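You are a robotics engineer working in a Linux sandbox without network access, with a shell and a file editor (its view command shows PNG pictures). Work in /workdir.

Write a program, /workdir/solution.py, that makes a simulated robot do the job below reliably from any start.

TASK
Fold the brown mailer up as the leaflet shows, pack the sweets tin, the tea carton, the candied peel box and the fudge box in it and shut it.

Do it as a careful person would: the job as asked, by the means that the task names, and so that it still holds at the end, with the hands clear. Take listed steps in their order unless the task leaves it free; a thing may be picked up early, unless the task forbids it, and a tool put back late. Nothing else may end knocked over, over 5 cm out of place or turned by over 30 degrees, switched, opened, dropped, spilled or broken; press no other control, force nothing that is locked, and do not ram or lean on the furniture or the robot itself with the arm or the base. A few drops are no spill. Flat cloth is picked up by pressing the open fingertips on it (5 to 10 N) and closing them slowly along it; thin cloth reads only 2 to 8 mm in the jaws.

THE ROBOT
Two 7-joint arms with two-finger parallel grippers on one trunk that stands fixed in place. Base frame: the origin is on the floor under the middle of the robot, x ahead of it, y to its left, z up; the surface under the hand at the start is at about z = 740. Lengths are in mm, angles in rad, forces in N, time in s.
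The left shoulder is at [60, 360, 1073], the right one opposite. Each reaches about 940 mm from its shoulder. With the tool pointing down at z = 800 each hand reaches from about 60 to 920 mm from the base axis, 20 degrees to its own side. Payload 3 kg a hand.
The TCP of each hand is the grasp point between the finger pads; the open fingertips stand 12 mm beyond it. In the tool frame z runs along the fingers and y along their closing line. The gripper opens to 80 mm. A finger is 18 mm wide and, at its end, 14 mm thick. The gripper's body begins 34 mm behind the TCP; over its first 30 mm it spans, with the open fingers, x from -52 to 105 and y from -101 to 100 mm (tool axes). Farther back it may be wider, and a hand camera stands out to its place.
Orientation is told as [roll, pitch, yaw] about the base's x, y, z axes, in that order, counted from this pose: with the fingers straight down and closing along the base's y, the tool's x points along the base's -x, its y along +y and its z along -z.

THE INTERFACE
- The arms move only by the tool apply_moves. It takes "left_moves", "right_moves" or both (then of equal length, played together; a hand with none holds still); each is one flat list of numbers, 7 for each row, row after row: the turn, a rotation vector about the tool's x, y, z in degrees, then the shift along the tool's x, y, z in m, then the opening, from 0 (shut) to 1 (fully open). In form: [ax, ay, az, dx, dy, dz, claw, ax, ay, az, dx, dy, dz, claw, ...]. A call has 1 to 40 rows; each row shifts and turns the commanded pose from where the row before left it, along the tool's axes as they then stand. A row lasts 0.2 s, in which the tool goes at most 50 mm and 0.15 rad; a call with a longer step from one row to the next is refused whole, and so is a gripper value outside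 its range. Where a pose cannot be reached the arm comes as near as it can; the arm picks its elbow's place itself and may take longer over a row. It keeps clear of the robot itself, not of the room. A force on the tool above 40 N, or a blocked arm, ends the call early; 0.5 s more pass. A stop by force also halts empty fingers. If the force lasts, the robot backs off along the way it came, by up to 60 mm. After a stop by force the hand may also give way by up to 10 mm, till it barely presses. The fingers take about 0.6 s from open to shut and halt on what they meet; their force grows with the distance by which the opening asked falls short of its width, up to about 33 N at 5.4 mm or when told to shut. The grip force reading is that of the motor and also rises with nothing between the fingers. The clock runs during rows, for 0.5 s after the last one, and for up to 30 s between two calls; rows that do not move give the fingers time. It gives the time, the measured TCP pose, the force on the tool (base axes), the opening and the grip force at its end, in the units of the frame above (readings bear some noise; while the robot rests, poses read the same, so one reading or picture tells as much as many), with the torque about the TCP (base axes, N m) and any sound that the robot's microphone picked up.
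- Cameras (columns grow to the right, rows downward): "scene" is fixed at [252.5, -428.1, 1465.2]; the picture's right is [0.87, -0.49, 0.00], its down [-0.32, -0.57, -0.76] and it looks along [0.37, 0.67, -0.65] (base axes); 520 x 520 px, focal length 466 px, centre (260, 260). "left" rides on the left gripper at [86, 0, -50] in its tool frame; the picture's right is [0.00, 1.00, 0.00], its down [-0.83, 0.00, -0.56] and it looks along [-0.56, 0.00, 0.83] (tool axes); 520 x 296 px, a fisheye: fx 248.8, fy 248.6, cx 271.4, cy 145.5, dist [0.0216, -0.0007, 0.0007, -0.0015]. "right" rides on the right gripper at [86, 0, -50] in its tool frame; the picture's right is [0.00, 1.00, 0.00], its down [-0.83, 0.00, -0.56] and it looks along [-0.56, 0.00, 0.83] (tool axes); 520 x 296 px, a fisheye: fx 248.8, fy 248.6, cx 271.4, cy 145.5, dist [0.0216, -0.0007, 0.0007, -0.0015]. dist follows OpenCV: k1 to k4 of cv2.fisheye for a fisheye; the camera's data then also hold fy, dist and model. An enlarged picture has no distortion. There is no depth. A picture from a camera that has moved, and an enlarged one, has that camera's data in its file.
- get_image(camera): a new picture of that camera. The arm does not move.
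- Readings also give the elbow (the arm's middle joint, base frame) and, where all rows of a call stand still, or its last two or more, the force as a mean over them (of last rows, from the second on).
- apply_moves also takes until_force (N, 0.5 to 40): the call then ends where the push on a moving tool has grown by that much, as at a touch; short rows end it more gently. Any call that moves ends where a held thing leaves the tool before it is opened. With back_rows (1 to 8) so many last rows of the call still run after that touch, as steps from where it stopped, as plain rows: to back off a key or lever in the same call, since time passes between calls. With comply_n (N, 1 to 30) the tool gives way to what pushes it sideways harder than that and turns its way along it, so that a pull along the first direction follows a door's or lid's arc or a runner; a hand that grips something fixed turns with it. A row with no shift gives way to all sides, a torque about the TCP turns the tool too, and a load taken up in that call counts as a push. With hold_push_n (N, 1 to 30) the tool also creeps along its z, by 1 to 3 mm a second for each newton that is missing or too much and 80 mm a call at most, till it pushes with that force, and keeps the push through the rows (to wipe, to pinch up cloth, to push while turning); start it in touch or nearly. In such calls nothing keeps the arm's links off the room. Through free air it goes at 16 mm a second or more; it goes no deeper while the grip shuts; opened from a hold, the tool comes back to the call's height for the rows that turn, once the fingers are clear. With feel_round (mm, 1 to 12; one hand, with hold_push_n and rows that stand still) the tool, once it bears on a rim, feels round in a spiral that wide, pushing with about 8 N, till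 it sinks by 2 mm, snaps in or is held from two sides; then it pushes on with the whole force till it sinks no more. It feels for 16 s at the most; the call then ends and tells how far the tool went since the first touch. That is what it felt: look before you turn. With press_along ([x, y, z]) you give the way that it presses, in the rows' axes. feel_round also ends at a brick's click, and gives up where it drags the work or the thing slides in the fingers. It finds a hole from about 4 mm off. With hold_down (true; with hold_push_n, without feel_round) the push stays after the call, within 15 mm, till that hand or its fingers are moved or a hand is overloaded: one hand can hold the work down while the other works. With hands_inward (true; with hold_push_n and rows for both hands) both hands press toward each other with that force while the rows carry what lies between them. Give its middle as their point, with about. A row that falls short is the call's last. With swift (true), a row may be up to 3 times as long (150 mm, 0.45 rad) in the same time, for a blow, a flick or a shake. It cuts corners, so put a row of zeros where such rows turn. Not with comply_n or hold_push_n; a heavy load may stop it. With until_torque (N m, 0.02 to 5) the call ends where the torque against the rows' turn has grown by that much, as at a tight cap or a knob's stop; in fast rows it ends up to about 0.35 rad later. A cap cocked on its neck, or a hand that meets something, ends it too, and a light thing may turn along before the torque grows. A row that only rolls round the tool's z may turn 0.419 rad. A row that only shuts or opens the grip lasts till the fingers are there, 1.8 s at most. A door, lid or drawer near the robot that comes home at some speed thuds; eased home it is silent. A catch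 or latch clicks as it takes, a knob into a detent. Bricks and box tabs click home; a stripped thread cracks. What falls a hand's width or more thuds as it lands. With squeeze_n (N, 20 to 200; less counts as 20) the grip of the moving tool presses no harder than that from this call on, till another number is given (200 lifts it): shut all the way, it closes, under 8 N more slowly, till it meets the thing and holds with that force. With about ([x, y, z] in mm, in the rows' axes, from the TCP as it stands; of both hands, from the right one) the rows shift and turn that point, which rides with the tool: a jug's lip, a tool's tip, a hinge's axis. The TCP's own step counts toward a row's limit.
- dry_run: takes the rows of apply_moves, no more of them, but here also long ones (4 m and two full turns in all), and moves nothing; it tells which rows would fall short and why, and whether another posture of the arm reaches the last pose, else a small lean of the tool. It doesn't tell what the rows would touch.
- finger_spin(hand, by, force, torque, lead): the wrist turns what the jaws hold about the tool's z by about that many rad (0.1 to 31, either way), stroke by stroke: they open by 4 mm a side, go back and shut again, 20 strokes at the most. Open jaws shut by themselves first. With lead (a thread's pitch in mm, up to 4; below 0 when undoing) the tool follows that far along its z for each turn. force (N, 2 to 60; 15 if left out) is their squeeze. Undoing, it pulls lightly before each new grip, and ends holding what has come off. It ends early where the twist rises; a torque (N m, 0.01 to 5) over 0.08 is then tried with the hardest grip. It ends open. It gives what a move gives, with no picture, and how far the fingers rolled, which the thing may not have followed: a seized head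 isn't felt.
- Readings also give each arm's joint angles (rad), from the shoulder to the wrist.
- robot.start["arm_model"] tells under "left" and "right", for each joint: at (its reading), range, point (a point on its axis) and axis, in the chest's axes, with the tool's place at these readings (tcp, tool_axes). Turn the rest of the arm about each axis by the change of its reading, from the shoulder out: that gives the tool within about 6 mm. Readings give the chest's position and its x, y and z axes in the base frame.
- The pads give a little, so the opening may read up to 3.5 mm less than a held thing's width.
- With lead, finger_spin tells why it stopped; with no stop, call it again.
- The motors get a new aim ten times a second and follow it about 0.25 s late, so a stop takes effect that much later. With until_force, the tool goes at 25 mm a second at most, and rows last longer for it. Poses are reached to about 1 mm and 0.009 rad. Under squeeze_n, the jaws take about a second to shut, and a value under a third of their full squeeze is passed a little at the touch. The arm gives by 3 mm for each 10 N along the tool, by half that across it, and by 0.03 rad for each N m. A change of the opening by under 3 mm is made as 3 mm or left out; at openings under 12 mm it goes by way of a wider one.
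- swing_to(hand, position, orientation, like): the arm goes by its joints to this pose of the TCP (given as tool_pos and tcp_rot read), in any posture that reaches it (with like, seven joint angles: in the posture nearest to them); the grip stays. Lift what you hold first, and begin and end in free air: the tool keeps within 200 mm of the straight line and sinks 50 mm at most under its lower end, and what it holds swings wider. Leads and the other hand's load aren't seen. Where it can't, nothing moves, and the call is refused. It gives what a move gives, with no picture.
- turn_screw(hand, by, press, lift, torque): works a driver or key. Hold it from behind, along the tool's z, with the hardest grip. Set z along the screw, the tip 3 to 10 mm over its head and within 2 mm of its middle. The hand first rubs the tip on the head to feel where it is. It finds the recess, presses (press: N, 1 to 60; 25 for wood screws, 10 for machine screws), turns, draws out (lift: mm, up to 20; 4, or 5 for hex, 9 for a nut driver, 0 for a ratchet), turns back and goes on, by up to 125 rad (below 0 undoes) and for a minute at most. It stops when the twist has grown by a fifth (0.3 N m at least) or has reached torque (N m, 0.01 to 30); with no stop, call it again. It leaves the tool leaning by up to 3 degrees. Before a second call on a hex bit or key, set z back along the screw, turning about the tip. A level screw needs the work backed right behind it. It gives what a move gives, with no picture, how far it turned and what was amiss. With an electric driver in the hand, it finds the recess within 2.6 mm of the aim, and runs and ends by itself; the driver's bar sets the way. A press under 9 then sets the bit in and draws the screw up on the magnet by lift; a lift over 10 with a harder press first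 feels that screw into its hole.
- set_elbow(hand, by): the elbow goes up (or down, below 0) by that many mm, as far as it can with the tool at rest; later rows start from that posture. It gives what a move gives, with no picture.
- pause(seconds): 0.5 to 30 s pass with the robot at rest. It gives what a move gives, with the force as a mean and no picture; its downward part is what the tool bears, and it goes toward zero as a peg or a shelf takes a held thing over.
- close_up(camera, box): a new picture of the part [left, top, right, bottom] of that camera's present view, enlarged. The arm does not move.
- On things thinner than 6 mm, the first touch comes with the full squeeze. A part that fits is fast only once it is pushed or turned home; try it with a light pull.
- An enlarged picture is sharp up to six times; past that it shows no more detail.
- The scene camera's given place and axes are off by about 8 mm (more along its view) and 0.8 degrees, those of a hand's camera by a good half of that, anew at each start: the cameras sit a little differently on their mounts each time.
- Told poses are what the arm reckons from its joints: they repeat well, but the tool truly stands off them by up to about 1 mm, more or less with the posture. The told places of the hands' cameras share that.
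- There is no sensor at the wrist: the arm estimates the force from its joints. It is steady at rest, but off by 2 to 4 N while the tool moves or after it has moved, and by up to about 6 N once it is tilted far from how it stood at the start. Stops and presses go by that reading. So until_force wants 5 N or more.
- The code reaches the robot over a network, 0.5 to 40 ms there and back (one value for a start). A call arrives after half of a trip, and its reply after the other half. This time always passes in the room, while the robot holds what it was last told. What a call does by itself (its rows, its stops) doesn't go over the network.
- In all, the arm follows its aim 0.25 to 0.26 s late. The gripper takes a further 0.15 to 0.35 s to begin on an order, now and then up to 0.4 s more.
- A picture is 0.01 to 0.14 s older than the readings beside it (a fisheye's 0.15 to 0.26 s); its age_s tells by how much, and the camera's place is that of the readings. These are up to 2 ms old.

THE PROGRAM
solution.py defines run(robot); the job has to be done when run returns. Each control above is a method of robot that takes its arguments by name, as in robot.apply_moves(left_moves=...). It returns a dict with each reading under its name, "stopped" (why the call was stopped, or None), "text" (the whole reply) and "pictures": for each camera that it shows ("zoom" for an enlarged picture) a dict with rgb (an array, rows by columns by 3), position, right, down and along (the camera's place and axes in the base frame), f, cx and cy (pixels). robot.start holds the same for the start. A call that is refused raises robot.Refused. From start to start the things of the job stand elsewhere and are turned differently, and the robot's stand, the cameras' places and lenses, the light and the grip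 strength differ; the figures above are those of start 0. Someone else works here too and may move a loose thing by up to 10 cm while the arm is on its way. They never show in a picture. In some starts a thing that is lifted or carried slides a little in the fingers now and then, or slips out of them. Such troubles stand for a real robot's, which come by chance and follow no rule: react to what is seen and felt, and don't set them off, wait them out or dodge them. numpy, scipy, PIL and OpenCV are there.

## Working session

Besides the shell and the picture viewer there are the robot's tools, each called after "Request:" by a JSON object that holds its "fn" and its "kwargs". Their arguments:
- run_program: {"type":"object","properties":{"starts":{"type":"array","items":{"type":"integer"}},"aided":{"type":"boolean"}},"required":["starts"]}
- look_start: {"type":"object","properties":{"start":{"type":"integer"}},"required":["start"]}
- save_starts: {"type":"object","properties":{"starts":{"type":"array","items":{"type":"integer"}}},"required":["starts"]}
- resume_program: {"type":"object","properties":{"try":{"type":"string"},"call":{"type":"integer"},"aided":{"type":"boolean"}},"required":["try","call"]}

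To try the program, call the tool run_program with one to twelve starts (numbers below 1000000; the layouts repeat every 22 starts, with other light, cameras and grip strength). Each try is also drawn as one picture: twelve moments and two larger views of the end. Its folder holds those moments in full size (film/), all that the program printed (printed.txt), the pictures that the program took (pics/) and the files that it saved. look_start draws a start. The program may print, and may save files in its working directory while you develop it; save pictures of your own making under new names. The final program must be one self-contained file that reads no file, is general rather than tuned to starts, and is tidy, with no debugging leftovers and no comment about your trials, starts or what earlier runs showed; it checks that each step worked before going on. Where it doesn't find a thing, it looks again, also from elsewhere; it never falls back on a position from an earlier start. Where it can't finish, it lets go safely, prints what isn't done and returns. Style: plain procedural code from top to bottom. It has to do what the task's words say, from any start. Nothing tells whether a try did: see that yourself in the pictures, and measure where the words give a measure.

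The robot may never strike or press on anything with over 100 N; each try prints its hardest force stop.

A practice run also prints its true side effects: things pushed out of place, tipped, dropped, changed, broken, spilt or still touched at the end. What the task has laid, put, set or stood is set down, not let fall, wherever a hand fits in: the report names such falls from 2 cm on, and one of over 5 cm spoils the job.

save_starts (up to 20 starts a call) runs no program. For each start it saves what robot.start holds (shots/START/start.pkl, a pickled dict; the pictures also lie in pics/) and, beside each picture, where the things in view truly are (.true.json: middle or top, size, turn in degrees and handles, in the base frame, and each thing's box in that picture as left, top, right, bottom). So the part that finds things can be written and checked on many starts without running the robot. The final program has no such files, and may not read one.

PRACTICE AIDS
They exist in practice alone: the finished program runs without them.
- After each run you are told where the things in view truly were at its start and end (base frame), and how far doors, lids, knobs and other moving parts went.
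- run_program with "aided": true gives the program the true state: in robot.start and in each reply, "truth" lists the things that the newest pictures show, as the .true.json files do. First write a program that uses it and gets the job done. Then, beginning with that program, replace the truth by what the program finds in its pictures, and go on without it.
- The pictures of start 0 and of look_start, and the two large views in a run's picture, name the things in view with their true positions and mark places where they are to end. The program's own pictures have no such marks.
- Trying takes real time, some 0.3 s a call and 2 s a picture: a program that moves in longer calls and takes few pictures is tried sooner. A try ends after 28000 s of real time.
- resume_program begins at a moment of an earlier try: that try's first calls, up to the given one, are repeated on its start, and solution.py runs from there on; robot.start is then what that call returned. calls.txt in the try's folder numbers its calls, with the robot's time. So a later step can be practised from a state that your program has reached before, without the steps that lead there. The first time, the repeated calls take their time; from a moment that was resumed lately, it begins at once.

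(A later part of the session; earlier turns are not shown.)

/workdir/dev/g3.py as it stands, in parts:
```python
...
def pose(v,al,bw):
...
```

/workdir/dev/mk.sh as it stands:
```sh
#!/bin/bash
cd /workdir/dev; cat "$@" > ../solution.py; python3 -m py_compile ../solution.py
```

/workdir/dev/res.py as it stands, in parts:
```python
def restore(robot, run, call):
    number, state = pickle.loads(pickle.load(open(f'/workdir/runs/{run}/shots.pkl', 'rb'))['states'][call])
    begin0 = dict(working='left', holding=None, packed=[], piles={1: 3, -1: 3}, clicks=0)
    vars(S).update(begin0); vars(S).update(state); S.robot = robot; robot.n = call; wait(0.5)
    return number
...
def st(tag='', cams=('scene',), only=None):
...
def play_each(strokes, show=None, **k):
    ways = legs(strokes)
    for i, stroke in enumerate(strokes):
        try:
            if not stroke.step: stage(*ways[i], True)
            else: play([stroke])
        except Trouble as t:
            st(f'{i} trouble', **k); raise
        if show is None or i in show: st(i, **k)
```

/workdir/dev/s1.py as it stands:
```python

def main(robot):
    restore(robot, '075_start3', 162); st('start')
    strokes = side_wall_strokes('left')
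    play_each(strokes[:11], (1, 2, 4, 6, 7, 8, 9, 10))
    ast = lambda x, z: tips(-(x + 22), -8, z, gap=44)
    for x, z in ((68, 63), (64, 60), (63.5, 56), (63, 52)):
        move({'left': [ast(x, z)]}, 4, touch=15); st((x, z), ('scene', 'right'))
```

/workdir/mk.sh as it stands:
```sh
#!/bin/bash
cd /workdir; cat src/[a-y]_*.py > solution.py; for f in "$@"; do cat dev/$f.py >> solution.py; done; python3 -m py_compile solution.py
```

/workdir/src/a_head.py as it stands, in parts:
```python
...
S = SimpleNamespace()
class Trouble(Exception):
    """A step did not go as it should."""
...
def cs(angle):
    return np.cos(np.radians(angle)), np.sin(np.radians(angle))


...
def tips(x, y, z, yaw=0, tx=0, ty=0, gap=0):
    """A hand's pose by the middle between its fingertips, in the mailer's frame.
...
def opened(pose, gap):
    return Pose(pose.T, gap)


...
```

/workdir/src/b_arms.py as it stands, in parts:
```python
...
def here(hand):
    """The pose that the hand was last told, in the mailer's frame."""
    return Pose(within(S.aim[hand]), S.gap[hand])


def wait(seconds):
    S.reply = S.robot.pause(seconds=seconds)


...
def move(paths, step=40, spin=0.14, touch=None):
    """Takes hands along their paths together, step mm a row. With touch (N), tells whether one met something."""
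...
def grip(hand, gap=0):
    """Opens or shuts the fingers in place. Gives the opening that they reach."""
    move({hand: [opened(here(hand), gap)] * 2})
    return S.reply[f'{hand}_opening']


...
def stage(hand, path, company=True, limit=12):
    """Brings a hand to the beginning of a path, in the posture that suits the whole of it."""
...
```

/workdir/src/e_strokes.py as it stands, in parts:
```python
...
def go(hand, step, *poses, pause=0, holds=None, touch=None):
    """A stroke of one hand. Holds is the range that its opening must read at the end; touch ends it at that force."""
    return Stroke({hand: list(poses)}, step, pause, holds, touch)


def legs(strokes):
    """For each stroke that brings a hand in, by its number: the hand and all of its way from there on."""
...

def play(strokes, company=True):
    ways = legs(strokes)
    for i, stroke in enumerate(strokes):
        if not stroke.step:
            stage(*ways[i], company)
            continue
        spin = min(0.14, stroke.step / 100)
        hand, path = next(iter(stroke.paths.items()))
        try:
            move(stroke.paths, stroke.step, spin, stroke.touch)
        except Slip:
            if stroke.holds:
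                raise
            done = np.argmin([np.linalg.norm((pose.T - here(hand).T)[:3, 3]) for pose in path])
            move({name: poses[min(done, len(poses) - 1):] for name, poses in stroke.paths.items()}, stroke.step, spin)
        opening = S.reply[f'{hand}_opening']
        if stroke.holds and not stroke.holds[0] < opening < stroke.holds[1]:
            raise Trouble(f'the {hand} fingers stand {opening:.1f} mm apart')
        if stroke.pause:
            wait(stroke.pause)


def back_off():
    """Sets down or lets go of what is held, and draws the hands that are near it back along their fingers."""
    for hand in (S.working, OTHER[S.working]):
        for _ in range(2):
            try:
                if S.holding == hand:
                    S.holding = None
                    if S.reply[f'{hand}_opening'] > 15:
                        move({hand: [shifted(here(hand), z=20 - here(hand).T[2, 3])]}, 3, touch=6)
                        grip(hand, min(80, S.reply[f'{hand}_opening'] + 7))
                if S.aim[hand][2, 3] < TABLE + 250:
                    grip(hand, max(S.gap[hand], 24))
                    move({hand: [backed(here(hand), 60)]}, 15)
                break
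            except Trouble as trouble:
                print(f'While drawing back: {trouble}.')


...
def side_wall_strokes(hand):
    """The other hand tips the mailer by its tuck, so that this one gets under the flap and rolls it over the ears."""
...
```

```bash
cd /workdir; python3 - <<'EOF'
import re
p='src/e_strokes.py'; s=open(p).read()
a=s.index('def play(strokes'); b=s.index('def back_off')
s=s[:a]+'''def perform(stroke):
    spin = min(0.14, stroke.step / 100)
    hand, path = next(iter(stroke.paths.items()))
    try:
        move(stroke.paths, stroke.step, spin, stroke.touch)
    except Slip:
        if stroke.holds:
            raise
        done = np.argmin([np.linalg.norm((pose.T - here(hand).T)[:3, 3]) for pose in path])
        move({name: poses[min(done, len(poses) - 1):] for name, poses in stroke.paths.items()}, stroke.step, spin)
    opening = S.reply[f'{hand}_opening']
    if stroke.holds and not stroke.holds[0] < opening < stroke.holds[1]:
        raise Trouble(f'the {hand} fingers stand {opening:.1f} mm apart')
    if stroke.pause:
        wait(stroke.pause)


def play(strokes, company=True):
    ways = legs(strokes)
    for i, stroke in enumerate(strokes):
        if stroke.step:
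            perform(stroke)
        else:
            stage(*ways[i], company)


'''+s[b:]
open(p,'w').write(s)
EOF
sed -i 's/else: play(\[stroke\])/else: perform(stroke)/; s/cams=(.scene.,)/cams=CAMERAS/' dev/res.py; sed -i "s/st((x, z), ('scene', 'right'))/st((x, z))/" dev/s1.py; ./mk.sh tail0 res s1
```

```text
(no output)
```

Request:
{"fn": "resume_program", "kwargs": {"try": "075_start3", "call": 162, "aided": true}}

```text
start 3: the program ran to its end; ended at 333 s after 41 calls; force stops 1, the hardest at 57 N; side effects: gift box flap is still touched; gift box left inner is still touched; picture: runs/077_start3/film.png
truly, at the start (base frame, mm): brown mailer middle [483.0, 257.0, 741.0], turned -78.0 degrees; sweets tin middle [398.0, 614.0, 750.0], turned 36.0 degrees; brown mailer inside top [487.0, 257.0, 743.0], turned -78.0 degrees; tea carton middle [526.0, 605.0, 750.0], turned -81.0 degrees; candied peel box middle [636.0, 611.0, 749.0], turned 126.0 degrees; fudge box middle [610.0, 477.0, 750.0], turned 104.0 degrees; brown mailer right wall top middle [517.0, 100.0, 741.0], turned to 0.0 degrees (shut 90.0, open 0.0); brown mailer right inner wall middle [524.0, 67.0, 741.0], turned to 0.0 degrees (shut 90.0, open 0.0); brown mailer right outer wall middle [509.0, 135.0, 741.0], turned to -0.0 degrees (shut 90.0, open 0.0); brown mailer right front ear middle [420.0, 124.0, 741.0], turned to -0.0 degrees (shut 90.0, open 0.0); holder side middle [467.0, -85.0, 766.0], turned -90.0 degrees; holder side middle [421.0, -85.0, 766.0], turned -90.0 degrees; brown mailer right back ear middle [595.0, 162.0, 741.0], turned to 0.0 degrees (shut 90.0, open 0.0); brown mailer left inner wall middle [441.0, 446.0, 741.0], turned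 to 0.0 degrees (shut 90.0, open 0.0); holder side middle [375.0, -85.0, 766.0], turned -90.0 degrees; brown mailer left wall top middle [448.0, 413.0, 741.0], turned to 0.0 degrees (shut 90.0, open 0.0)
truly, at the end (base frame, mm): brown mailer middle [481.0, 218.0, 742.0], turned -109.0 degrees; sweets tin middle [398.0, 614.0, 750.0], turned 36.0 degrees; brown mailer inside top [485.0, 217.0, 743.0], turned -109.0 degrees; tea carton middle [526.0, 605.0, 750.0], turned -81.0 degrees; candied peel box middle [636.0, 611.0, 749.0], turned 126.0 degrees; fudge box middle [610.0, 477.0, 750.0], turned 104.0 degrees; brown mailer left wall top middle [510.0, 303.0, 806.0], turned to 70.6 degrees (shut 90.0, open 0.0); brown mailer left inner wall middle [499.0, 270.0, 805.0], turned to 22.4 degrees (shut 90.0, open 0.0); brown mailer tuck flap middle [544.0, 197.0, 947.0], turned to 1.6 degrees (shut 90.0, open 0.0); brown mailer left outer wall middle [511.0, 306.0, 773.0], turned to 90.6 degrees (shut 90.0, open 0.0); brown mailer left back ear middle [543.0, 290.0, 774.0], turned to 93.1 degrees (shut 90.0, open 0.0); brown mailer left front ear middle [473.0, 313.0, 776.0], turned to 97.3 degrees (shut 90.0, open 0.0); brown mailer left lid wing middle [577.0, 297.0, 862.0], turned to 0.4 degrees (shut 90.0, open 0.0); brown mailer lid middle [543.0, 197.0, 862.0], turned to 3.4 degrees (shut 90.0, open 0.0); brown mailer right lid wing middle [509.0, 97.0, 863.0], turned to 0.0 degrees (shut 90.0, open 0.0); brown mailer back wall middle [539.0, 198.0, 773.0], turned to 85.2 degrees (shut 90.0, open 0.0)
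truly, parts that move: brown mailer right wall top turns from 90 (shut) to 0 (open) degrees: 0 at the start, -0.1 to 0 on the way, -0.1 at the end; brown mailer right inner wall turns from 90 (shut) to 0 (open) degrees: 0 at the start, 0 to 0.1 on the way, 0.1 at the end; brown mailer right outer wall turns from 90 (shut) to 0 (open) degrees: -0 at the start, -0 to 0.1 on the way, 0.1 at the end; brown mailer right front ear turns from 90 (shut) to 0 (open) degrees: -0 at the start, -0 to 81.9 on the way, 81.7 at the end; brown mailer right back ear turns from 90 (shut) to 0 (open) degrees: 0 at the start, 0 to 75.1 on the way, 75 at the end; brown mailer left inner wall turns from 90 (shut) to 0 (open) degrees: 0 at the start, 0 to 25 on the way, 22.4 at the end; brown mailer left wall top turns from 90 (shut) to 0 (open) degrees: 0 at the start, -0.1 to 70.7 on the way, 70.6 at the end; brown mailer right lid wing turns from 90 (shut) to 0 (open) degrees: 0 at the start, 0 to 0 on the way, 0 at the end
[start 166] rfe=82 lfe=86 rbe=75 M(0.7,0.8,0.6) 
[1 172] r[ 42 135 199] F[ 1 -1 4] o70.0 | bw=68 rbe=75 lbe=75 rfe=82 lfe=86 M(0.7,0.8,0.6) 
[2 176] r[ 42 59 213] F[ 1 -2 3] o2.7 | t=2 bw=86 rbe=75 rfe=82 fw=78 lbe=74 M(4.4,-9.5,-0.4) 
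[4 182] l[-236 -8 145] F[0 1 0] o0.0 | r[111 59 220] F[ 2 -6 6] o2.7 | t=2 l=2 lbe=74 lfe=86 bw=86 M(11.7,-9.1,-0.4) tilt 17 
[6 187] l[-215 -8 65] F[-1 0 0] o0.0 | r[111 60 220] F[ 1 -4 8] o2.7 | t=2 l=2 lbe=74 lfe=86 bw=86 M(11.7,-9.1,-0.4) tilt 17 
[7 191] l[-194 -8 62] F[-3 0 0] o0.0 | r[ 44 60 216] F[ 5 -1 9] o2.9 | liw=11 t=2 lwt=12 low=26 l=3 lbe=75 lfe=86 bw=85 M(11.4,-8.1,0.6) tilt 1 
[8 195] l[-131 -8 88] F[-3 1 2] o43.4 | r[ 42 59 214] F[ 3 -1 6] o2.9 | liw=8 t=2 lwt=18 low=80 lbe=88 lfe=87 l=4 bw=84 M(6.3,-8.9,0.6) 
[9 199] l[-96 -7 69] F[-7 1 6] o42.1 | r[ 43 60 214] F[5 0 5] o2.9 | lwt=70 low=92 liw=17 lfe=102 lbe=117 l=4 bw=84 M(8.2,-8.2,0.6) 
   STOP 200 apply_moves stopped in row 5 (left hand): the force on the tool passed its limit at 57 N (the readings
[10 trouble 203] l[-90 -5 67] F[-2 1 6] o43.2 | r[ 44 60 214] F[ 2 -3 3] o2.9 | lwt=71 liw=22 t=2 low=91 lbe=93 lfe=97 l=3 bw=85 M(7.9,-7.3,0.6) 
Traceback (most recent call last):
  File "solution.py", line 1888, in run
    try: globals().get('main', _run)(spy)
         ~~~~~~~~~~~~~~~~~~~~~~~~~~~^^^^^
  File "solution.py", line 1925, in main
    play_each(strokes[:11], (1, 2, 4, 6, 7, 8, 9, 10))
    ~~~~~~~~~^^^^^^^^^^^^^^^^^^^^^^^^^^^^^^^^^^^^^^^^^
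  File "solution.py", line 1917, in play_each
    else: perform(stroke)
          ~~~~~~~^^^^^^^^
  File "solution.py", line 932, in perform
    move(stroke.paths, stroke.step, spin, stroke.touch)
    ~~~~^^^^^^^^^^^^^^^^^^^^^^^^^^^^^^^^^^^^^^^^^^^^^^^
  File "solution.py", line 1872, in move
    r = _move(paths, step, spin, touch)
  File "solution.py", line 439, in move
    return halt(part)
  File "solution.py", line 461, in halt
    raise (Slip if 'left the tool' in why else Trouble)(why.split(';')[0])
<run_path>.Trouble: stopped in row 5 (left hand): the force on the tool passed its limit at 57 N (the readings are from after the stop)

real 91 cpu 2 clock 332.6
```

```bash
cd /workdir; cat > dev/s1.py <<'EOF'

def main(robot):
    restore(robot, '075_start3', 162); hand = 'left'; side = -1
    strokes = side_wall_strokes(hand)
    play_each(strokes[:8], (7,))
    def face(x, z, gap=0, low=22, lean=15):
        c, s = cs(lean)
        return tips(side * (x + (14 + gap / 2) * c - low * s), -8, z - (14 + gap / 2) * s - low * c, 0, 0, side * lean, gap)
    def arc(angle, gap, low=10, lean=15):
        c, s = cs(angle)
        return face(93 + 126 * c + 1.5 * s, 1.5 + 126 * s, gap, low, lean)
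    ast = lambda x, z, gap: tips(side * (x + gap / 2), -8, z, gap=gap)
    move({hand: [arc(50, 10, 16), arc(60, 25), arc(70, 44, 14, 8), arc(80, 44, 18, 0), ast(109, 110, 44)]}, 12); st('up')
    for p in ((92, 106, 48), (76, 97, 54), (60, 84, 58), (48, 70, 58), (50, 54, 54), (57, 40, 46), (67.5, 27, 36)):
        move({hand: [ast(*p)]}, 6); st(p)
    play_each(strokes[11:14] if 0 else [], ())
    for k in strokes[11:14]: perform(k); st('end')
EOF
./mk.sh tail0 res s1
```

```text
(no output)
```

Request:
{"fn": "resume_program", "kwargs": {"try": "075_start3", "call": 162, "aided": true}}

```text
start 3: the program ran to its end; ended at 348 s after 58 calls; force stops 0; side effects: gift box flap is still touched; picture: runs/078_start3/film.png
truly, at the start (base frame, mm): brown mailer middle [483.0, 257.0, 741.0], turned -78.0 degrees; sweets tin middle [398.0, 614.0, 750.0], turned 36.0 degrees; brown mailer inside top [487.0, 257.0, 743.0], turned -78.0 degrees; tea carton middle [526.0, 605.0, 750.0], turned -81.0 degrees; candied peel box middle [636.0, 611.0, 749.0], turned 126.0 degrees; fudge box middle [610.0, 477.0, 750.0], turned 104.0 degrees; brown mailer right wall top middle [517.0, 100.0, 741.0], turned to 0.0 degrees (shut 90.0, open 0.0); brown mailer right inner wall middle [524.0, 67.0, 741.0], turned to 0.0 degrees (shut 90.0, open 0.0); brown mailer right outer wall middle [509.0, 135.0, 741.0], turned to -0.0 degrees (shut 90.0, open 0.0); brown mailer right front ear middle [420.0, 124.0, 741.0], turned to -0.0 degrees (shut 90.0, open 0.0); holder side middle [467.0, -85.0, 766.0], turned -90.0 degrees; holder side middle [421.0, -85.0, 766.0], turned -90.0 degrees; brown mailer right back ear middle [595.0, 162.0, 741.0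], turned to 0.0 degrees (shut 90.0, open 0.0); brown mailer left inner wall middle [441.0, 446.0, 741.0], turned to 0.0 degrees (shut 90.0, open 0.0); holder side middle [375.0, -85.0, 766.0], turned -90.0 degrees; brown mailer left wall top middle [448.0, 413.0, 741.0], turned to 0.0 degrees (shut 90.0, open 0.0)
truly, at the end (base frame, mm): brown mailer middle [478.0, 227.0, 744.0], turned -110.0 degrees; sweets tin middle [398.0, 614.0, 750.0], turned 36.0 degrees; brown mailer inside top [482.0, 226.0, 745.0], turned -110.0 degrees; tea carton middle [526.0, 605.0, 750.0], turned -81.0 degrees; candied peel box middle [636.0, 611.0, 749.0], turned 126.0 degrees; fudge box middle [610.0, 477.0, 750.0], turned 104.0 degrees; brown mailer tuck flap middle [544.0, 198.0, 949.0], turned to 2.9 degrees (shut 90.0, open 0.0); brown mailer left inner wall middle [513.0, 325.0, 815.0], turned to 70.0 degrees (shut 90.0, open 0.0); brown mailer left lid wing middle [577.0, 300.0, 867.0], turned to 0.4 degrees (shut 90.0, open 0.0); brown mailer left wall top middle [523.0, 352.0, 799.0], turned to 33.8 degrees (shut 90.0, open 0.0); brown mailer left back ear middle [543.0, 302.0, 779.0], turned to 82.1 degrees (shut 90.0, open 0.0); brown mailer left front ear middle [474.0, 325.0, 780.0], turned to 86.4 degrees (shut 90.0, open 0.0); brown mailer left outer wall middle [516.0, 333.0, 771.0], turned to 50.7 degrees (shut 90.0, open 0.0); brown mailer lid middle [542.0, 201.0, 864.0], turned to 2.6 degrees (shut 90.0, open 0.0); brown mailer right lid wing middle [506.0, 102.0, 862.0], turned to 0.0 degrees (shut 90.0, open 0.0); brown mailer back wall middle [536.0, 205.0, 775.0], turned to 84.2 degrees (shut 90.0, open 0.0)
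truly, parts that move: brown mailer right wall top turns from 90 (shut) to 0 (open) degrees: 0 at the start, -0.1 to 0 on the way, -0.1 at the end; brown mailer right inner wall turns from 90 (shut) to 0 (open) degrees: 0 at the start, 0 to 0.1 on the way, 0.1 at the end; brown mailer right outer wall turns from 90 (shut) to 0 (open) degrees: -0 at the start, -0 to 0.1 on the way, 0.1 at the end; brown mailer right front ear turns from 90 (shut) to 0 (open) degrees: -0 at the start, -0 to 81.9 on the way, 81.7 at the end; brown mailer right back ear turns from 90 (shut) to 0 (open) degrees: 0 at the start, 0 to 75.1 on the way, 75 at the end; brown mailer left inner wall turns from 90 (shut) to 0 (open) degrees: 0 at the start, 0 to 121.8 on the way, 70 at the end; brown mailer left wall top turns from 90 (shut) to 0 (open) degrees: 0 at the start, -0.1 to 67.9 on the way, 33.8 at the end; brown mailer right lid wing turns from 90 (shut) to 0 (open) degrees: 0 at the start, 0 to 0 on the way, 0 at the end
[7 176] l[-195 -8 62] F[-5 1 2] o0.0 | r[ 44 60 215] F[ 6 -2 6] o2.9 | liw=11 t=2 lwt=12 low=26 l=2 lbe=75 lfe=86 bw=86 M(11.7,-9.1,0.6) tilt 1 
[up 180] l[-131 -9 110] F[-1 2 0] o43.4 | r[ 42 59 214] F[ 3 -4 4] o2.9 | liw=8 t=2 lwt=8 low=81 lbe=88 lfe=87 l=4 bw=84 M(7.0,-10.8,-0.4) 
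[(92, 106, 48) 184] l[-116 -8 107] F[-3 3 2] o48.1 | r[ 42 59 214] F[ 3 -4 4] o2.9 | liw=6 t=2 lwt=8 low=90 lbe=90 lfe=90 l=4 bw=84 M(7.0,-10.8,-0.4) 
[(76, 97, 54) 188] l[-103 -8 98] F[-2 2 2] o54.5 | r[ 43 59 214] F[ 3 -4 4] o2.9 | liw=14 t=2 lwt=27 low=90 lbe=92 lfe=92 l=4 bw=84 M(7.0,-10.8,-0.4) 
[(60, 84, 58) 192] l[-89 -8 85] F[-4 2 0] o57.1 | r[ 43 59 214] F[ 4 -4 4] o2.9 | lwt=54 liw=13 t=2 low=91 lbe=92 lfe=95 l=4 bw=84 M(7.0,-10.8,0.6) 
[(48, 70, 58) 196] l[-77 -8 72] F[-3 3 1] o57.1 | r[ 43 59 214] F[ 4 -4 4] o2.9 | lwt=68 liw=19 t=2 low=90 lbe=90 lfe=98 l=3 bw=84 fw=78 M(7.0,-10.8,0.6) 
[(50, 54, 54) 200] l[-77 -8 56] F[-1 1 4] o54.2 | r[ 43 59 214] F[ 2 -4 3] o2.9 | lwt=64 liw=50 low=90 t=2 lbe=90 lfe=96 bw=84 l=3 fw=79 M(7.0,-10.8,-0.4) 
[(57, 40, 46) 204] l[-79 -8 41] F[1 2 2] o46.3 | r[ 42 59 213] F[ 1 -3 2] o2.7 | lwt=60 liw=78 low=88 lbe=89 lfe=89 t=2 bw=85 fw=79 l=3 M(5.7,-10.1,-0.4) 
[(67.5, 27, 36) 208] l[-84 -7 31] F[4 0 7] o36.7 | r[ 41 59 213] F[-4 -4 2] o2.7 | low=89 liw=100 lwt=56 lbe=89 lfe=89 t=2 bw=85 l=3 fw=79 M(4.8,-10.5,-0.4) 
[end 212] l[-89 -7 30] F[2 1 4] o11.2 | r[ 42 59 214] F[-2 -2 3] o2.7 | liw=122 low=90 lwt=58 lbe=90 lfe=90 t=3 bw=85 l=2 fw=80 M(2.9,-11.2,-1.4) 
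[end 216] l[-90 -8 30] F[ 3 -1 2] o10.8 | r[ 42 59 214] F[-2 -4 5] o2.7 | liw=120 low=90 lwt=60 lbe=90 lfe=90 t=3 bw=85 l=2 fw=82 M(1.0,-11.8,-1.4) tilt 1 
[end 220] l[-89 -8 110] F[-2 0 0] o29.5 | r[ 42 59 214] F[ 0 -4 4] o2.7 | t=3 liw=70 lwt=34 lbe=82 lfe=86 low=51 l=3 bw=84 M(0.4,-13.1,-0.4) tilt 1 
real 150 cpu 2 clock 348.0
```

```bash
cd /workdir; python3 - <<'EOF'
p='dev/s1.py'; s=open(p).read()
a=s.index("    for p in ((92")
s=s[:a]+'''    move({hand: [ast(*p) for p in ((92, 106, 48), (76, 97, 54), (60, 84, 58), (48, 70, 58), (50, 54, 54), (57, 40, 46), (67.5, 27, 36))]}, 8); st('down')
    P = lambda z, gap, x=89.5, lean=0: tips(side * x, -8, z, 0, 0, side * lean, gap)
    move({hand: [P(27, 24, 88), P(27, 14), P(27, 14), P(27, 14)]}, 8); st('near')
    for z in (24, 22, 20, 18, 16):
        t = move({hand: [P(z, 14)]}, 2, touch=15); st(z)
        if t or S.clicks: break
    move({hand: [opened(here(hand), 0)] * 3}); st('pinch')
    move({hand: [opened(here(hand), 30)] * 3 + [P(110, 30)]}, 20); st('away')
'''
open(p,'w').write(s)
EOF
./mk.sh tail0 res s1
```

```text
(no output)
```

Request:
{"fn": "resume_program", "kwargs": {"try": "075_start3", "call": 162, "aided": true}}

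```text
start 3: the program ran to its end; ended at 339 s after 43 calls; force stops 0; side effects: gift box flap is still touched; gift box left inner is still touched; gift box left roll is still touched; picture: runs/079_start3/film.png
truly, at the start (base frame, mm): brown mailer middle [483.0, 257.0, 741.0], turned -78.0 degrees; sweets tin middle [398.0, 614.0, 750.0], turned 36.0 degrees; brown mailer inside top [487.0, 257.0, 743.0], turned -78.0 degrees; tea carton middle [526.0, 605.0, 750.0], turned -81.0 degrees; candied peel box middle [636.0, 611.0, 749.0], turned 126.0 degrees; fudge box middle [610.0, 477.0, 750.0], turned 104.0 degrees; brown mailer right wall top middle [517.0, 100.0, 741.0], turned to 0.0 degrees (shut 90.0, open 0.0); brown mailer right inner wall middle [524.0, 67.0, 741.0], turned to 0.0 degrees (shut 90.0, open 0.0); brown mailer right outer wall middle [509.0, 135.0, 741.0], turned to -0.0 degrees (shut 90.0, open 0.0); brown mailer right front ear middle [420.0, 124.0, 741.0], turned to -0.0 degrees (shut 90.0, open 0.0); holder side middle [467.0, -85.0, 766.0], turned -90.0 degrees; holder side middle [421.0, -85.0, 766.0], turned -90.0 degrees; brown mailer right back ear middle [595.0, 162.0, 741.0], turned to 0.0 degrees (shut 90.0, open 0.0); brown mailer left inner wall middle [441.0, 446.0, 741.0], turned to 0.0 degrees (shut 90.0, open 0.0); holder side middle [375.0, -85.0, 766.0], turned -90.0 degrees; brown mailer left wall top middle [448.0, 413.0, 741.0], turned to 0.0 degrees (shut 90.0, open 0.0)
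truly, at the end (base frame, mm): brown mailer middle [483.0, 223.0, 741.0], turned -110.0 degrees; sweets tin middle [398.0, 614.0, 750.0], turned 36.0 degrees; brown mailer inside top [487.0, 222.0, 743.0], turned -110.0 degrees; candied peel box middle [636.0, 611.0, 749.0], turned 126.0 degrees; fudge box middle [610.0, 477.0, 750.0], turned 104.0 degrees; brown mailer left outer wall middle [516.0, 311.0, 773.0], turned to 90.1 degrees (shut 90.0, open 0.0); brown mailer left inner wall middle [513.0, 303.0, 777.0], turned to 117.9 degrees (shut 90.0, open 0.0); brown mailer left wall top middle [515.0, 308.0, 806.0], turned to 56.6 degrees (shut 90.0, open 0.0); brown mailer left front ear middle [480.0, 321.0, 775.0], turned to 89.6 degrees (shut 90.0, open 0.0); brown mailer left back ear middle [547.0, 296.0, 774.0], turned to 89.7 degrees (shut 90.0, open 0.0); brown mailer tuck flap middle [545.0, 200.0, 947.0], turned to 1.2 degrees (shut 90.0, open 0.0); brown mailer front wall middle [424.0, 245.0, 772.0], turned to 81.8 degrees (shut 90.0, open 0.0); brown mailer back wall middle [541.0, 202.0, 773.0], turned to 85.8 degrees (shut 90.0, open 0.0); brown mailer left lid wing middle [580.0, 300.0, 862.0], turned to 0.4 degrees (shut 90.0, open 0.0); brown mailer lid middle [544.0, 201.0, 862.0], turned to 3.1 degrees (shut 90.0, open 0.0); brown mailer right lid wing middle [508.0, 102.0, 862.0], turned to 0.0 degrees (shut 90.0, open 0.0)
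truly, parts that move: brown mailer right wall top turns from 90 (shut) to 0 (open) degrees: 0 at the start, -0.1 to 0 on the way, -0.1 at the end; brown mailer right inner wall turns from 90 (shut) to 0 (open) degrees: 0 at the start, 0 to 0.1 on the way, 0.1 at the end; brown mailer right outer wall turns from 90 (shut) to 0 (open) degrees: -0 at the start, -0 to 0.1 on the way, 0.1 at the end; brown mailer right front ear turns from 90 (shut) to 0 (open) degrees: -0 at the start, -0 to 81.9 on the way, 81.7 at the end; brown mailer right back ear turns from 90 (shut) to 0 (open) degrees: 0 at the start, 0 to 75.1 on the way, 75 at the end; brown mailer left inner wall turns from 90 (shut) to 0 (open) degrees: 0 at the start, 0 to 117.9 on the way, 117.9 at the end; brown mailer left wall top turns from 90 (shut) to 0 (open) degrees: 0 at the start, -0.1 to 58.3 on the way, 56.6 at the end; brown mailer right lid wing turns from 90 (shut) to 0 (open) degrees: 0 at the start, 0 to 0 on the way, 0 at the end
[7 176] l[-195 -8 62] F[-5 2 1] o0.0 | r[ 44 60 217] F[ 7 -3 10] o2.9 | liw=12 lwt=13 low=26 l=3 lbe=75 lfe=86 bw=86 M(10.7,-6.2,0.6) tilt 1 
[up 180] l[-131 -8 111] F[-1 2 1] o43.4 | r[ 43 59 215] F[ 2 -3 7] o2.9 | liw=8 lwt=8 low=81 lfe=87 lbe=88 l=4 bw=85 M(6.6,-6.7,-0.4) 
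[down 184] l[-83 -7 30] F[4 2 7] o37.4 | r[ 42 59 214] F[-1 -2 6] o2.7 | low=89 liw=99 lwt=55 lbe=89 lfe=89 bw=86 fw=79 l=3 M(3.8,-7.7,-0.4) 
[near 188] l[-86 -7 28] F[4 2 3] o17.3 | r[ 41 59 214] F[-3 -3 4] o2.7 | liw=114 low=90 lwt=54 lbe=90 lfe=89 t=2 bw=85 fw=79 l=3 M(-0.3,-8.1,-0.4) tilt 1 
[24 192] l[-87 -7 27] F[4 2 7] o15.8 | r[ 41 59 214] F[-6 -3 4] o2.7 | liw=114 low=90 lwt=56 lbe=90 lfe=90 t=2 bw=85 fw=80 l=3 M(-0.3,-8.1,-1.4) 
[22 196] l[-87 -7 25] F[2 2 7] o14.9 | r[ 41 59 214] F[-6 -3 5] o2.9 | liw=114 low=90 lwt=58 lbe=90 lfe=90 t=2 bw=85 fw=81 l=3 M(-0.3,-8.1,-1.4) 
[20 200] l[-87 -7 24] F[3 1 8] o14.9 | r[ 41 59 214] F[-7 -3 5] o2.9 | liw=114 low=90 lwt=58 lbe=90 lfe=90 t=2 bw=85 fw=81 l=3 M(0.6,-7.7,-1.4) 
[18 204] l[-87 -7 23] F[ 4 0 12] o14.2 | r[ 41 59 214] F[-9 -3 4] o2.9 | liw=115 low=90 lwt=58 lbe=90 lfe=90 t=2 bw=86 fw=82 l=3 M(0.6,-7.7,-1.4) 
   STOP 205 apply_moves stopped in row 1 (left hand): the held thing left the tool; the commanded pose is now the 
Traceback (most recent call last):
  File "solution.py", line 1888, in run
    try: globals().get('main', _run)(spy)
         ~~~~~~~~~~~~~~~~~~~~~~~~~~~^^^^^
  File "solution.py", line 1938, in main
    t = move({hand: [P(z, 14)]}, 2, touch=15); st(z)
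  File "solution.py", line 1872, in move
    r = _move(paths, step, spin, touch)
  File "solution.py", line 439, in move
    return halt(part)
  File "solution.py", line 461, in halt
    raise (Slip if 'left the tool' in why else Trouble)(why.split(';')[0])
<run_path>.Slip: stopped in row 1 (left hand): the held thing left the tool

real 116 cpu 2 clock 339.2
```

```bash
cd /workdir; python3 - <<'EOF'
p='dev/s1.py'; s=open(p).read()
a=s.index("    move({hand: [ast(*p)")
s=s[:a]+'''    move({hand: [ast(*p) for p in ((92, 106, 48), (76, 97, 54), (60, 84, 58), (48, 70, 58), (50, 54, 54), (57, 40, 46))]}, 8)
    grip('right', 8); st('loose')
    P = lambda z, gap, x=89.5, lean=0: tips(side * x, -8, z, 0, 0, side * lean, gap)
    perform(go(hand, 8, ast(67.5, 30, 36), P(27, 22, 88), P(27, 20), P(27, 20))); st('near')
    for z in (20, 16, 13, 10):
        perform(go(hand, 2, P(z, 20))); st(z)
        if S.clicks: break
    perform(go(hand, 2, *[opened(here(hand), 0)] * 3)); st('pinch')
    perform(go(hand, 20, *[opened(here(hand), 30)] * 3, P(110, 30))); st('away')
'''
open(p,'w').write(s)
EOF
./mk.sh tail0 res s1
```

```text
(no output)
```

Request:
{"fn": "resume_program", "kwargs": {"try": "075_start3", "call": 162, "aided": true}}

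```text
start 3: the program ran to its end; ended at 346 s after 51 calls; force stops 0; side effects: gift box flap is still touched; picture: runs/080_start3/film.png
truly, at the start (base frame, mm): brown mailer middle [483.0, 257.0, 741.0], turned -78.0 degrees; sweets tin middle [398.0, 614.0, 750.0], turned 36.0 degrees; brown mailer inside top [487.0, 257.0, 743.0], turned -78.0 degrees; tea carton middle [526.0, 605.0, 750.0], turned -81.0 degrees; candied peel box middle [636.0, 611.0, 749.0], turned 126.0 degrees; fudge box middle [610.0, 477.0, 750.0], turned 104.0 degrees; brown mailer right wall top middle [517.0, 100.0, 741.0], turned to 0.0 degrees (shut 90.0, open 0.0); brown mailer right inner wall middle [524.0, 67.0, 741.0], turned to 0.0 degrees (shut 90.0, open 0.0); brown mailer right outer wall middle [509.0, 135.0, 741.0], turned to -0.0 degrees (shut 90.0, open 0.0); brown mailer right front ear middle [420.0, 124.0, 741.0], turned to -0.0 degrees (shut 90.0, open 0.0); holder side middle [467.0, -85.0, 766.0], turned -90.0 degrees; holder side middle [421.0, -85.0, 766.0], turned -90.0 degrees; brown mailer right back ear middle [595.0, 162.0, 741.0], turned to 0.0 degrees (shut 90.0, open 0.0); brown mailer left inner wall middle [441.0, 446.0, 741.0], turned to 0.0 degrees (shut 90.0, open 0.0); holder side middle [375.0, -85.0, 766.0], turned -90.0 degrees; brown mailer left wall top middle [448.0, 413.0, 741.0], turned to 0.0 degrees (shut 90.0, open 0.0)
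truly, at the end (base frame, mm): brown mailer middle [474.0, 214.0, 742.0], turned -115.0 degrees; sweets tin middle [398.0, 614.0, 750.0], turned 36.0 degrees; brown mailer inside top [478.0, 213.0, 743.0], turned -115.0 degrees; tea carton middle [526.0, 605.0, 750.0], turned -81.0 degrees; candied peel box middle [636.0, 611.0, 749.0], turned 126.0 degrees; fudge box middle [610.0, 477.0, 750.0], turned 104.0 degrees; brown mailer tuck flap middle [541.0, 183.0, 947.0], turned to 1.5 degrees (shut 90.0, open 0.0); brown mailer left inner wall middle [518.0, 308.0, 812.0], turned to 67.8 degrees (shut 90.0, open 0.0); brown mailer left wall top middle [530.0, 334.0, 795.0], turned to 34.2 degrees (shut 90.0, open 0.0); brown mailer left lid wing middle [581.0, 281.0, 862.0], turned to 0.4 degrees (shut 90.0, open 0.0); brown mailer left front ear middle [479.0, 313.0, 775.0], turned to 86.3 degrees (shut 90.0, open 0.0); brown mailer left outer wall middle [522.0, 316.0, 767.0], turned to 52.9 degrees (shut 90.0, open 0.0); brown mailer left back ear middle [546.0, 284.0, 774.0], turned to 82.7 degrees (shut 90.0, open 0.0); brown mailer lid middle [536.0, 185.0, 862.0], turned to 1.8 degrees (shut 90.0, open 0.0); brown mailer right lid wing middle [492.0, 90.0, 862.0], turned to 0.0 degrees (shut 90.0, open 0.0); brown mailer front wall middle [417.0, 241.0, 772.0], turned to 82.3 degrees (shut 90.0, open 0.0)
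truly, parts that move: brown mailer right wall top turns from 90 (shut) to 0 (open) degrees: 0 at the start, -0.1 to 0 on the way, -0.1 at the end; brown mailer right inner wall turns from 90 (shut) to 0 (open) degrees: 0 at the start, 0 to 0.1 on the way, 0.1 at the end; brown mailer right outer wall turns from 90 (shut) to 0 (open) degrees: -0 at the start, -0 to 0.1 on the way, 0.1 at the end; brown mailer right front ear turns from 90 (shut) to 0 (open) degrees: -0 at the start, -0 to 81.9 on the way, 81.7 at the end; brown mailer right back ear turns from 90 (shut) to 0 (open) degrees: 0 at the start, 0 to 75.1 on the way, 75 at the end; brown mailer left inner wall turns from 90 (shut) to 0 (open) degrees: 0 at the start, 0 to 110.8 on the way, 67.8 at the end; brown mailer left wall top turns from 90 (shut) to 0 (open) degrees: 0 at the start, -0.1 to 65.1 on the way, 34.2 at the end; brown mailer right lid wing turns from 90 (shut) to 0 (open) degrees: 0 at the start, 0 to 0 on the way, 0 at the end
[7 176] l[-195 -8 62] F[-4 1 2] o0.0 | r[ 44 61 216] F[ 7 -3 8] o2.7 | liw=12 t=2 lwt=13 low=25 l=3 lbe=75 lfe=86 bw=86 M(12.3,-7.8,0.6) tilt 1 
[up 180] l[-131 -9 111] F[-1 2 1] o44.3 | r[ 43 60 215] F[ 2 -2 5] o2.9 | liw=8 t=2 lwt=9 low=80 lfe=87 lbe=88 l=4 bw=84 M(9.1,-7.9,0.6) tilt 1 
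[loose 185] l[-80 -8 41] F[0 1 1] o45.7 | r[ 42 60 213] F[ 2 -2 -1] o7.6 | liw=79 lwt=58 low=88 lbe=89 lfe=89 t=2 bw=85 fw=79 l=2 M(3.2,-8.9,-0.4) 
[near 189] l[-89 -7 31] F[1 1 8] o21.6 | r[ 42 60 214] F[ 2 -2 -1] o7.4 | liw=108 low=89 lwt=52 lbe=89 lfe=89 bw=86 fw=79 l=2 M(-4.4,-8.5,-0.4) 
[20 193] l[-90 -8 24] F[-3 2 8] o21.8 | r[ 42 60 214] F[ 2 -3 0] o7.6 | liw=111 low=89 lwt=53 lbe=90 lfe=89 bw=86 fw=80 l=2 M(-6.7,-8.2,-0.4) 
[16 197] l[-91 -7 24] F[-2 -1 19] o21.4 | r[ 42 59 214] F[ 2 -3 0] o7.6 | liw=110 low=89 lwt=54 lbe=90 lfe=89 bw=86 fw=81 l=2 M(-6.7,-8.2,-0.4) 
[13 201] l[-91 -7 23] F[-3 -3 23] o21.4 | r[ 42 59 214] F[ 2 -3 0] o7.4 | liw=108 low=89 lwt=57 lbe=90 lfe=89 bw=86 fw=81 l=2 M(-6.7,-8.2,-0.4) 
   force left 31 at call 202
[10 205] l[-92 -7 23] F[-3 -6 30] o21.1 | r[ 43 59 214] F[ 2 -3 0] o7.6 | liw=105 low=89 lwt=61 lbe=89 lfe=89 bw=86 fw=81 l=2 M(-5.7,-7.9,-0.4) tilt 1 
   force left 29 at call 206
[pinch 209] l[-95 -6 22] F[-12 -3 27] o16.6 | r[ 42 59 214] F[ 1 -3 -1] o7.6 | liw=108 low=90 lwt=65 lbe=90 lfe=90 bw=86 fw=82 l=2 M(-6.1,-6.9,0.6) tilt 5 
[away 213] l[-89 -9 110] F[-1 1 0] o29.5 | r[ 42 60 213] F[ 0 -2 0] o7.4 | liw=68 lwt=34 low=54 lfe=86 lbe=83 l=2 fw=82 M(14.0,-12.5,-5.4) 
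real 141 cpu 2 clock 345.8
```

```bash
cd /workdir; python3 - <<'EOF'
p='dev/s1.py'; s=open(p).read()
a=s.index("    move({hand: [ast(*p)")
s=s[:a]+'''    move({hand: [ast(*p) for p in ((92, 106, 48), (76, 97, 54), (60, 84, 58), (56, 74, 54))]}, 8); st('flat')
    for p in ((66, 66, 48), (66, 61, 48), (65, 55, 46), (63, 42, 44)):
        move({hand: [ast(*p)]}, 5); st(p)
    grip('right', 8)
    def pinch(x, lean, gap=0):
        c, s = cs(lean)
        return tips(side * (x - 9 * s), -8, 37 - 9 * c, 0, 0, side * lean, gap)
    perform(go(hand, 8, ast(67.5, 28, 40))); st('down')
    perform(go(hand, 20, pinch(86, 8, 26), pinch(89.5, 8, 12), *[pinch(89.5, 8)] * 3)); st('pinch')
    for lean in (0, -8, -14):
        perform(go(hand, 20, *[pinch(89.5, lean)] * 2)); st(lean)
    perform(go(hand, 20, *[opened(here(hand), 30)] * 3, pinch(89.5, -5, 30), ast(74.5, 110, 30))); st('away')
'''
open(p,'w').write(s)
EOF
./mk.sh tail0 res s1
```

```text
(no output)
```

Request:
{"fn": "resume_program", "kwargs": {"try": "075_start3", "call": 162, "aided": true}}

```text
start 3: the program ran to its end; ended at 347 s after 63 calls; force stops 0; side effects: gift box flap is still touched; picture: runs/081_start3/film.png
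truly, at the start (base frame, mm): brown mailer middle [483.0, 257.0, 741.0], turned -78.0 degrees; sweets tin middle [398.0, 614.0, 750.0], turned 36.0 degrees; brown mailer inside top [487.0, 257.0, 743.0], turned -78.0 degrees; tea carton middle [526.0, 605.0, 750.0], turned -81.0 degrees; candied peel box middle [636.0, 611.0, 749.0], turned 126.0 degrees; fudge box middle [610.0, 477.0, 750.0], turned 104.0 degrees; brown mailer right wall top middle [517.0, 100.0, 741.0], turned to 0.0 degrees (shut 90.0, open 0.0); brown mailer right inner wall middle [524.0, 67.0, 741.0], turned to 0.0 degrees (shut 90.0, open 0.0); brown mailer right outer wall middle [509.0, 135.0, 741.0], turned to -0.0 degrees (shut 90.0, open 0.0); brown mailer right front ear middle [420.0, 124.0, 741.0], turned to -0.0 degrees (shut 90.0, open 0.0); holder side middle [467.0, -85.0, 766.0], turned -90.0 degrees; holder side middle [421.0, -85.0, 766.0], turned -90.0 degrees; brown mailer right back ear middle [595.0, 162.0, 741.0], turned to 0.0 degrees (shut 90.0, open 0.0); brown mailer left inner wall middle [441.0, 446.0, 741.0], turned to 0.0 degrees (shut 90.0, open 0.0); holder side middle [375.0, -85.0, 766.0], turned -90.0 degrees; brown mailer left wall top middle [448.0, 413.0, 741.0], turned to 0.0 degrees (shut 90.0, open 0.0)
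truly, at the end (base frame, mm): brown mailer middle [474.0, 217.0, 742.0], turned -113.0 degrees; sweets tin middle [398.0, 614.0, 750.0], turned 36.0 degrees; brown mailer inside top [478.0, 216.0, 743.0], turned -113.0 degrees; tea carton middle [526.0, 605.0, 750.0], turned -81.0 degrees; candied peel box middle [636.0, 611.0, 749.0], turned 126.0 degrees; fudge box middle [610.0, 477.0, 750.0], turned 104.0 degrees; brown mailer tuck flap middle [543.0, 188.0, 947.0], turned to 1.5 degrees (shut 90.0, open 0.0); brown mailer left inner wall middle [516.0, 315.0, 811.0], turned to 65.2 degrees (shut 90.0, open 0.0); brown mailer left lid wing middle [580.0, 287.0, 862.0], turned to 0.4 degrees (shut 90.0, open 0.0); brown mailer left wall top middle [527.0, 340.0, 794.0], turned to 37.7 degrees (shut 90.0, open 0.0); brown mailer left front ear middle [477.0, 316.0, 775.0], turned to 86.4 degrees (shut 90.0, open 0.0); brown mailer left back ear middle [544.0, 289.0, 774.0], turned to 81.9 degrees (shut 90.0, open 0.0); brown mailer left outer wall middle [519.0, 322.0, 766.0], turned to 50.3 degrees (shut 90.0, open 0.0); brown mailer lid middle [538.0, 190.0, 861.0], turned to 1.6 degrees (shut 90.0, open 0.0); brown mailer right lid wing middle [496.0, 93.0, 862.0], turned to 0.0 degrees (shut 90.0, open 0.0); brown mailer front wall middle [416.0, 242.0, 772.0], turned to 82.5 degrees (shut 90.0, open 0.0)
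truly, parts that move: brown mailer right wall top turns from 90 (shut) to 0 (open) degrees: 0 at the start, -0.1 to 0 on the way, -0.1 at the end; brown mailer right inner wall turns from 90 (shut) to 0 (open) degrees: 0 at the start, 0 to 0.1 on the way, 0.1 at the end; brown mailer right outer wall turns from 90 (shut) to 0 (open) degrees: -0 at the start, -0 to 0.1 on the way, 0.1 at the end; brown mailer right front ear turns from 90 (shut) to 0 (open) degrees: -0 at the start, -0 to 81.9 on the way, 81.7 at the end; brown mailer right back ear turns from 90 (shut) to 0 (open) degrees: 0 at the start, 0 to 75.1 on the way, 75 at the end; brown mailer left inner wall turns from 90 (shut) to 0 (open) degrees: 0 at the start, 0 to 114.4 on the way, 65.2 at the end; brown mailer left wall top turns from 90 (shut) to 0 (open) degrees: 0 at the start, -0.1 to 76.3 on the way, 37.7 at the end; brown mailer right lid wing turns from 90 (shut) to 0 (open) degrees: 0 at the start, 0 to 0 on the way, 0 at the end
[7 176] l[-195 -8 63] F[-4 2 0] o0.0 | r[ 43 60 217] F[ 5 -3 10] o2.9 | liw=12 lwt=13 low=26 l=3 lbe=75 lfe=86 bw=86 M(10.1,-7.5,0.6) tilt 1 
[up 180] l[-131 -8 111] F[-1 2 1] o44.3 | r[ 42 59 215] F[ 2 -3 5] o2.7 | liw=8 lwt=9 low=81 lfe=87 lbe=88 l=4 bw=85 M(6.3,-8.9,-0.4) 
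[flat 184] l[-83 -8 75] F[-1 3 2] o53.3 | r[ 43 59 214] F[ 2 -3 5] o2.9 | lwt=67 liw=13 low=90 lbe=90 lfe=98 l=4 bw=85 M(6.3,-8.9,0.6) 
[(66, 66, 48) 188] l[-89 -8 68] F[2 1 4] o49.0 | r[ 42 59 214] F[ 1 -2 1] o2.7 | lwt=76 liw=20 low=84 lbe=89 lfe=88 l=3 bw=85 M(4.4,-9.5,-0.4) 
[(66, 61, 48) 192] l[-89 -8 64] F[3 0 5] o49.1 | r[ 42 59 213] F[ 1 -2 1] o2.7 | lwt=70 liw=38 low=84 lbe=89 lfe=88 l=3 bw=85 M(4.4,-9.5,-0.4) 
[(65, 55, 46) 196] l[-87 -8 56] F[0 2 2] o46.3 | r[ 42 59 213] F[ 0 -2 0] o2.7 | lwt=65 liw=60 low=87 lbe=89 lfe=89 l=3 bw=85 fw=80 M(4.1,-8.6,-0.4) 
[(63, 42, 44) 200] l[-84 -8 43] F[1 0 2] o43.6 | r[ 42 59 213] F[ 0 -3 2] o2.7 | lwt=67 liw=75 low=88 lbe=89 lfe=89 t=2 bw=85 l=3 fw=80 M(4.1,-8.6,-0.4) 
[down 205] l[-87 -8 28] F[0 0 0] o37.4 | r[ 42 59 213] F[ 2 -3 1] o7.4 | liw=78 low=88 lwt=67 lbe=89 lfe=89 bw=85 fw=80 l=2 M(-10.1,-10.5,-0.4) 
[pinch 209] l[-88 -8 28] F[-1 0 1] o9.4 | r[ 42 59 213] F[ 0 -3 2] o7.6 | liw=113 low=90 lwt=66 lbe=90 lfe=90 bw=86 fw=82 M(4.1,-8.6,-0.4) tilt 7 
[0 213] l[-89 -8 29] F[-1 0 0] o9.2 | r[ 43 59 213] F[ 0 -3 1] o7.4 | liw=114 low=90 lwt=65 lbe=90 lfe=90 bw=86 fw=82 l=2 M(0.9,-8.7,-0.4) 
[-8 217] l[-90 -8 29] F[1 2 1] o10.4 | r[ 43 59 213] F[ 0 -3 2] o7.6 | liw=114 low=90 lwt=66 lbe=90 lfe=90 bw=86 fw=82 l=2 M(0.9,-8.7,0.6) tilt 1 
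[-14 221] l[-91 -8 30] F[ 2 -1 2] o12.2 | r[ 43 59 213] F[ 0 -3 2] o7.6 | liw=114 low=90 lwt=66 lbe=90 lfe=90 bw=86 fw=82 l=2 M(-0.0,-9.0,0.6) tilt 1 
[away 225] l[-89 -8 110] F[ 0 0 -1] o28.4 | r[ 42 59 213] F[ 0 -2 2] o7.6 | liw=65 lwt=38 lfe=86 lbe=82 low=50 l=2 fw=82 M(11.2,-13.5,-3.4) 
real 150 cpu 2 clock 347.1
```

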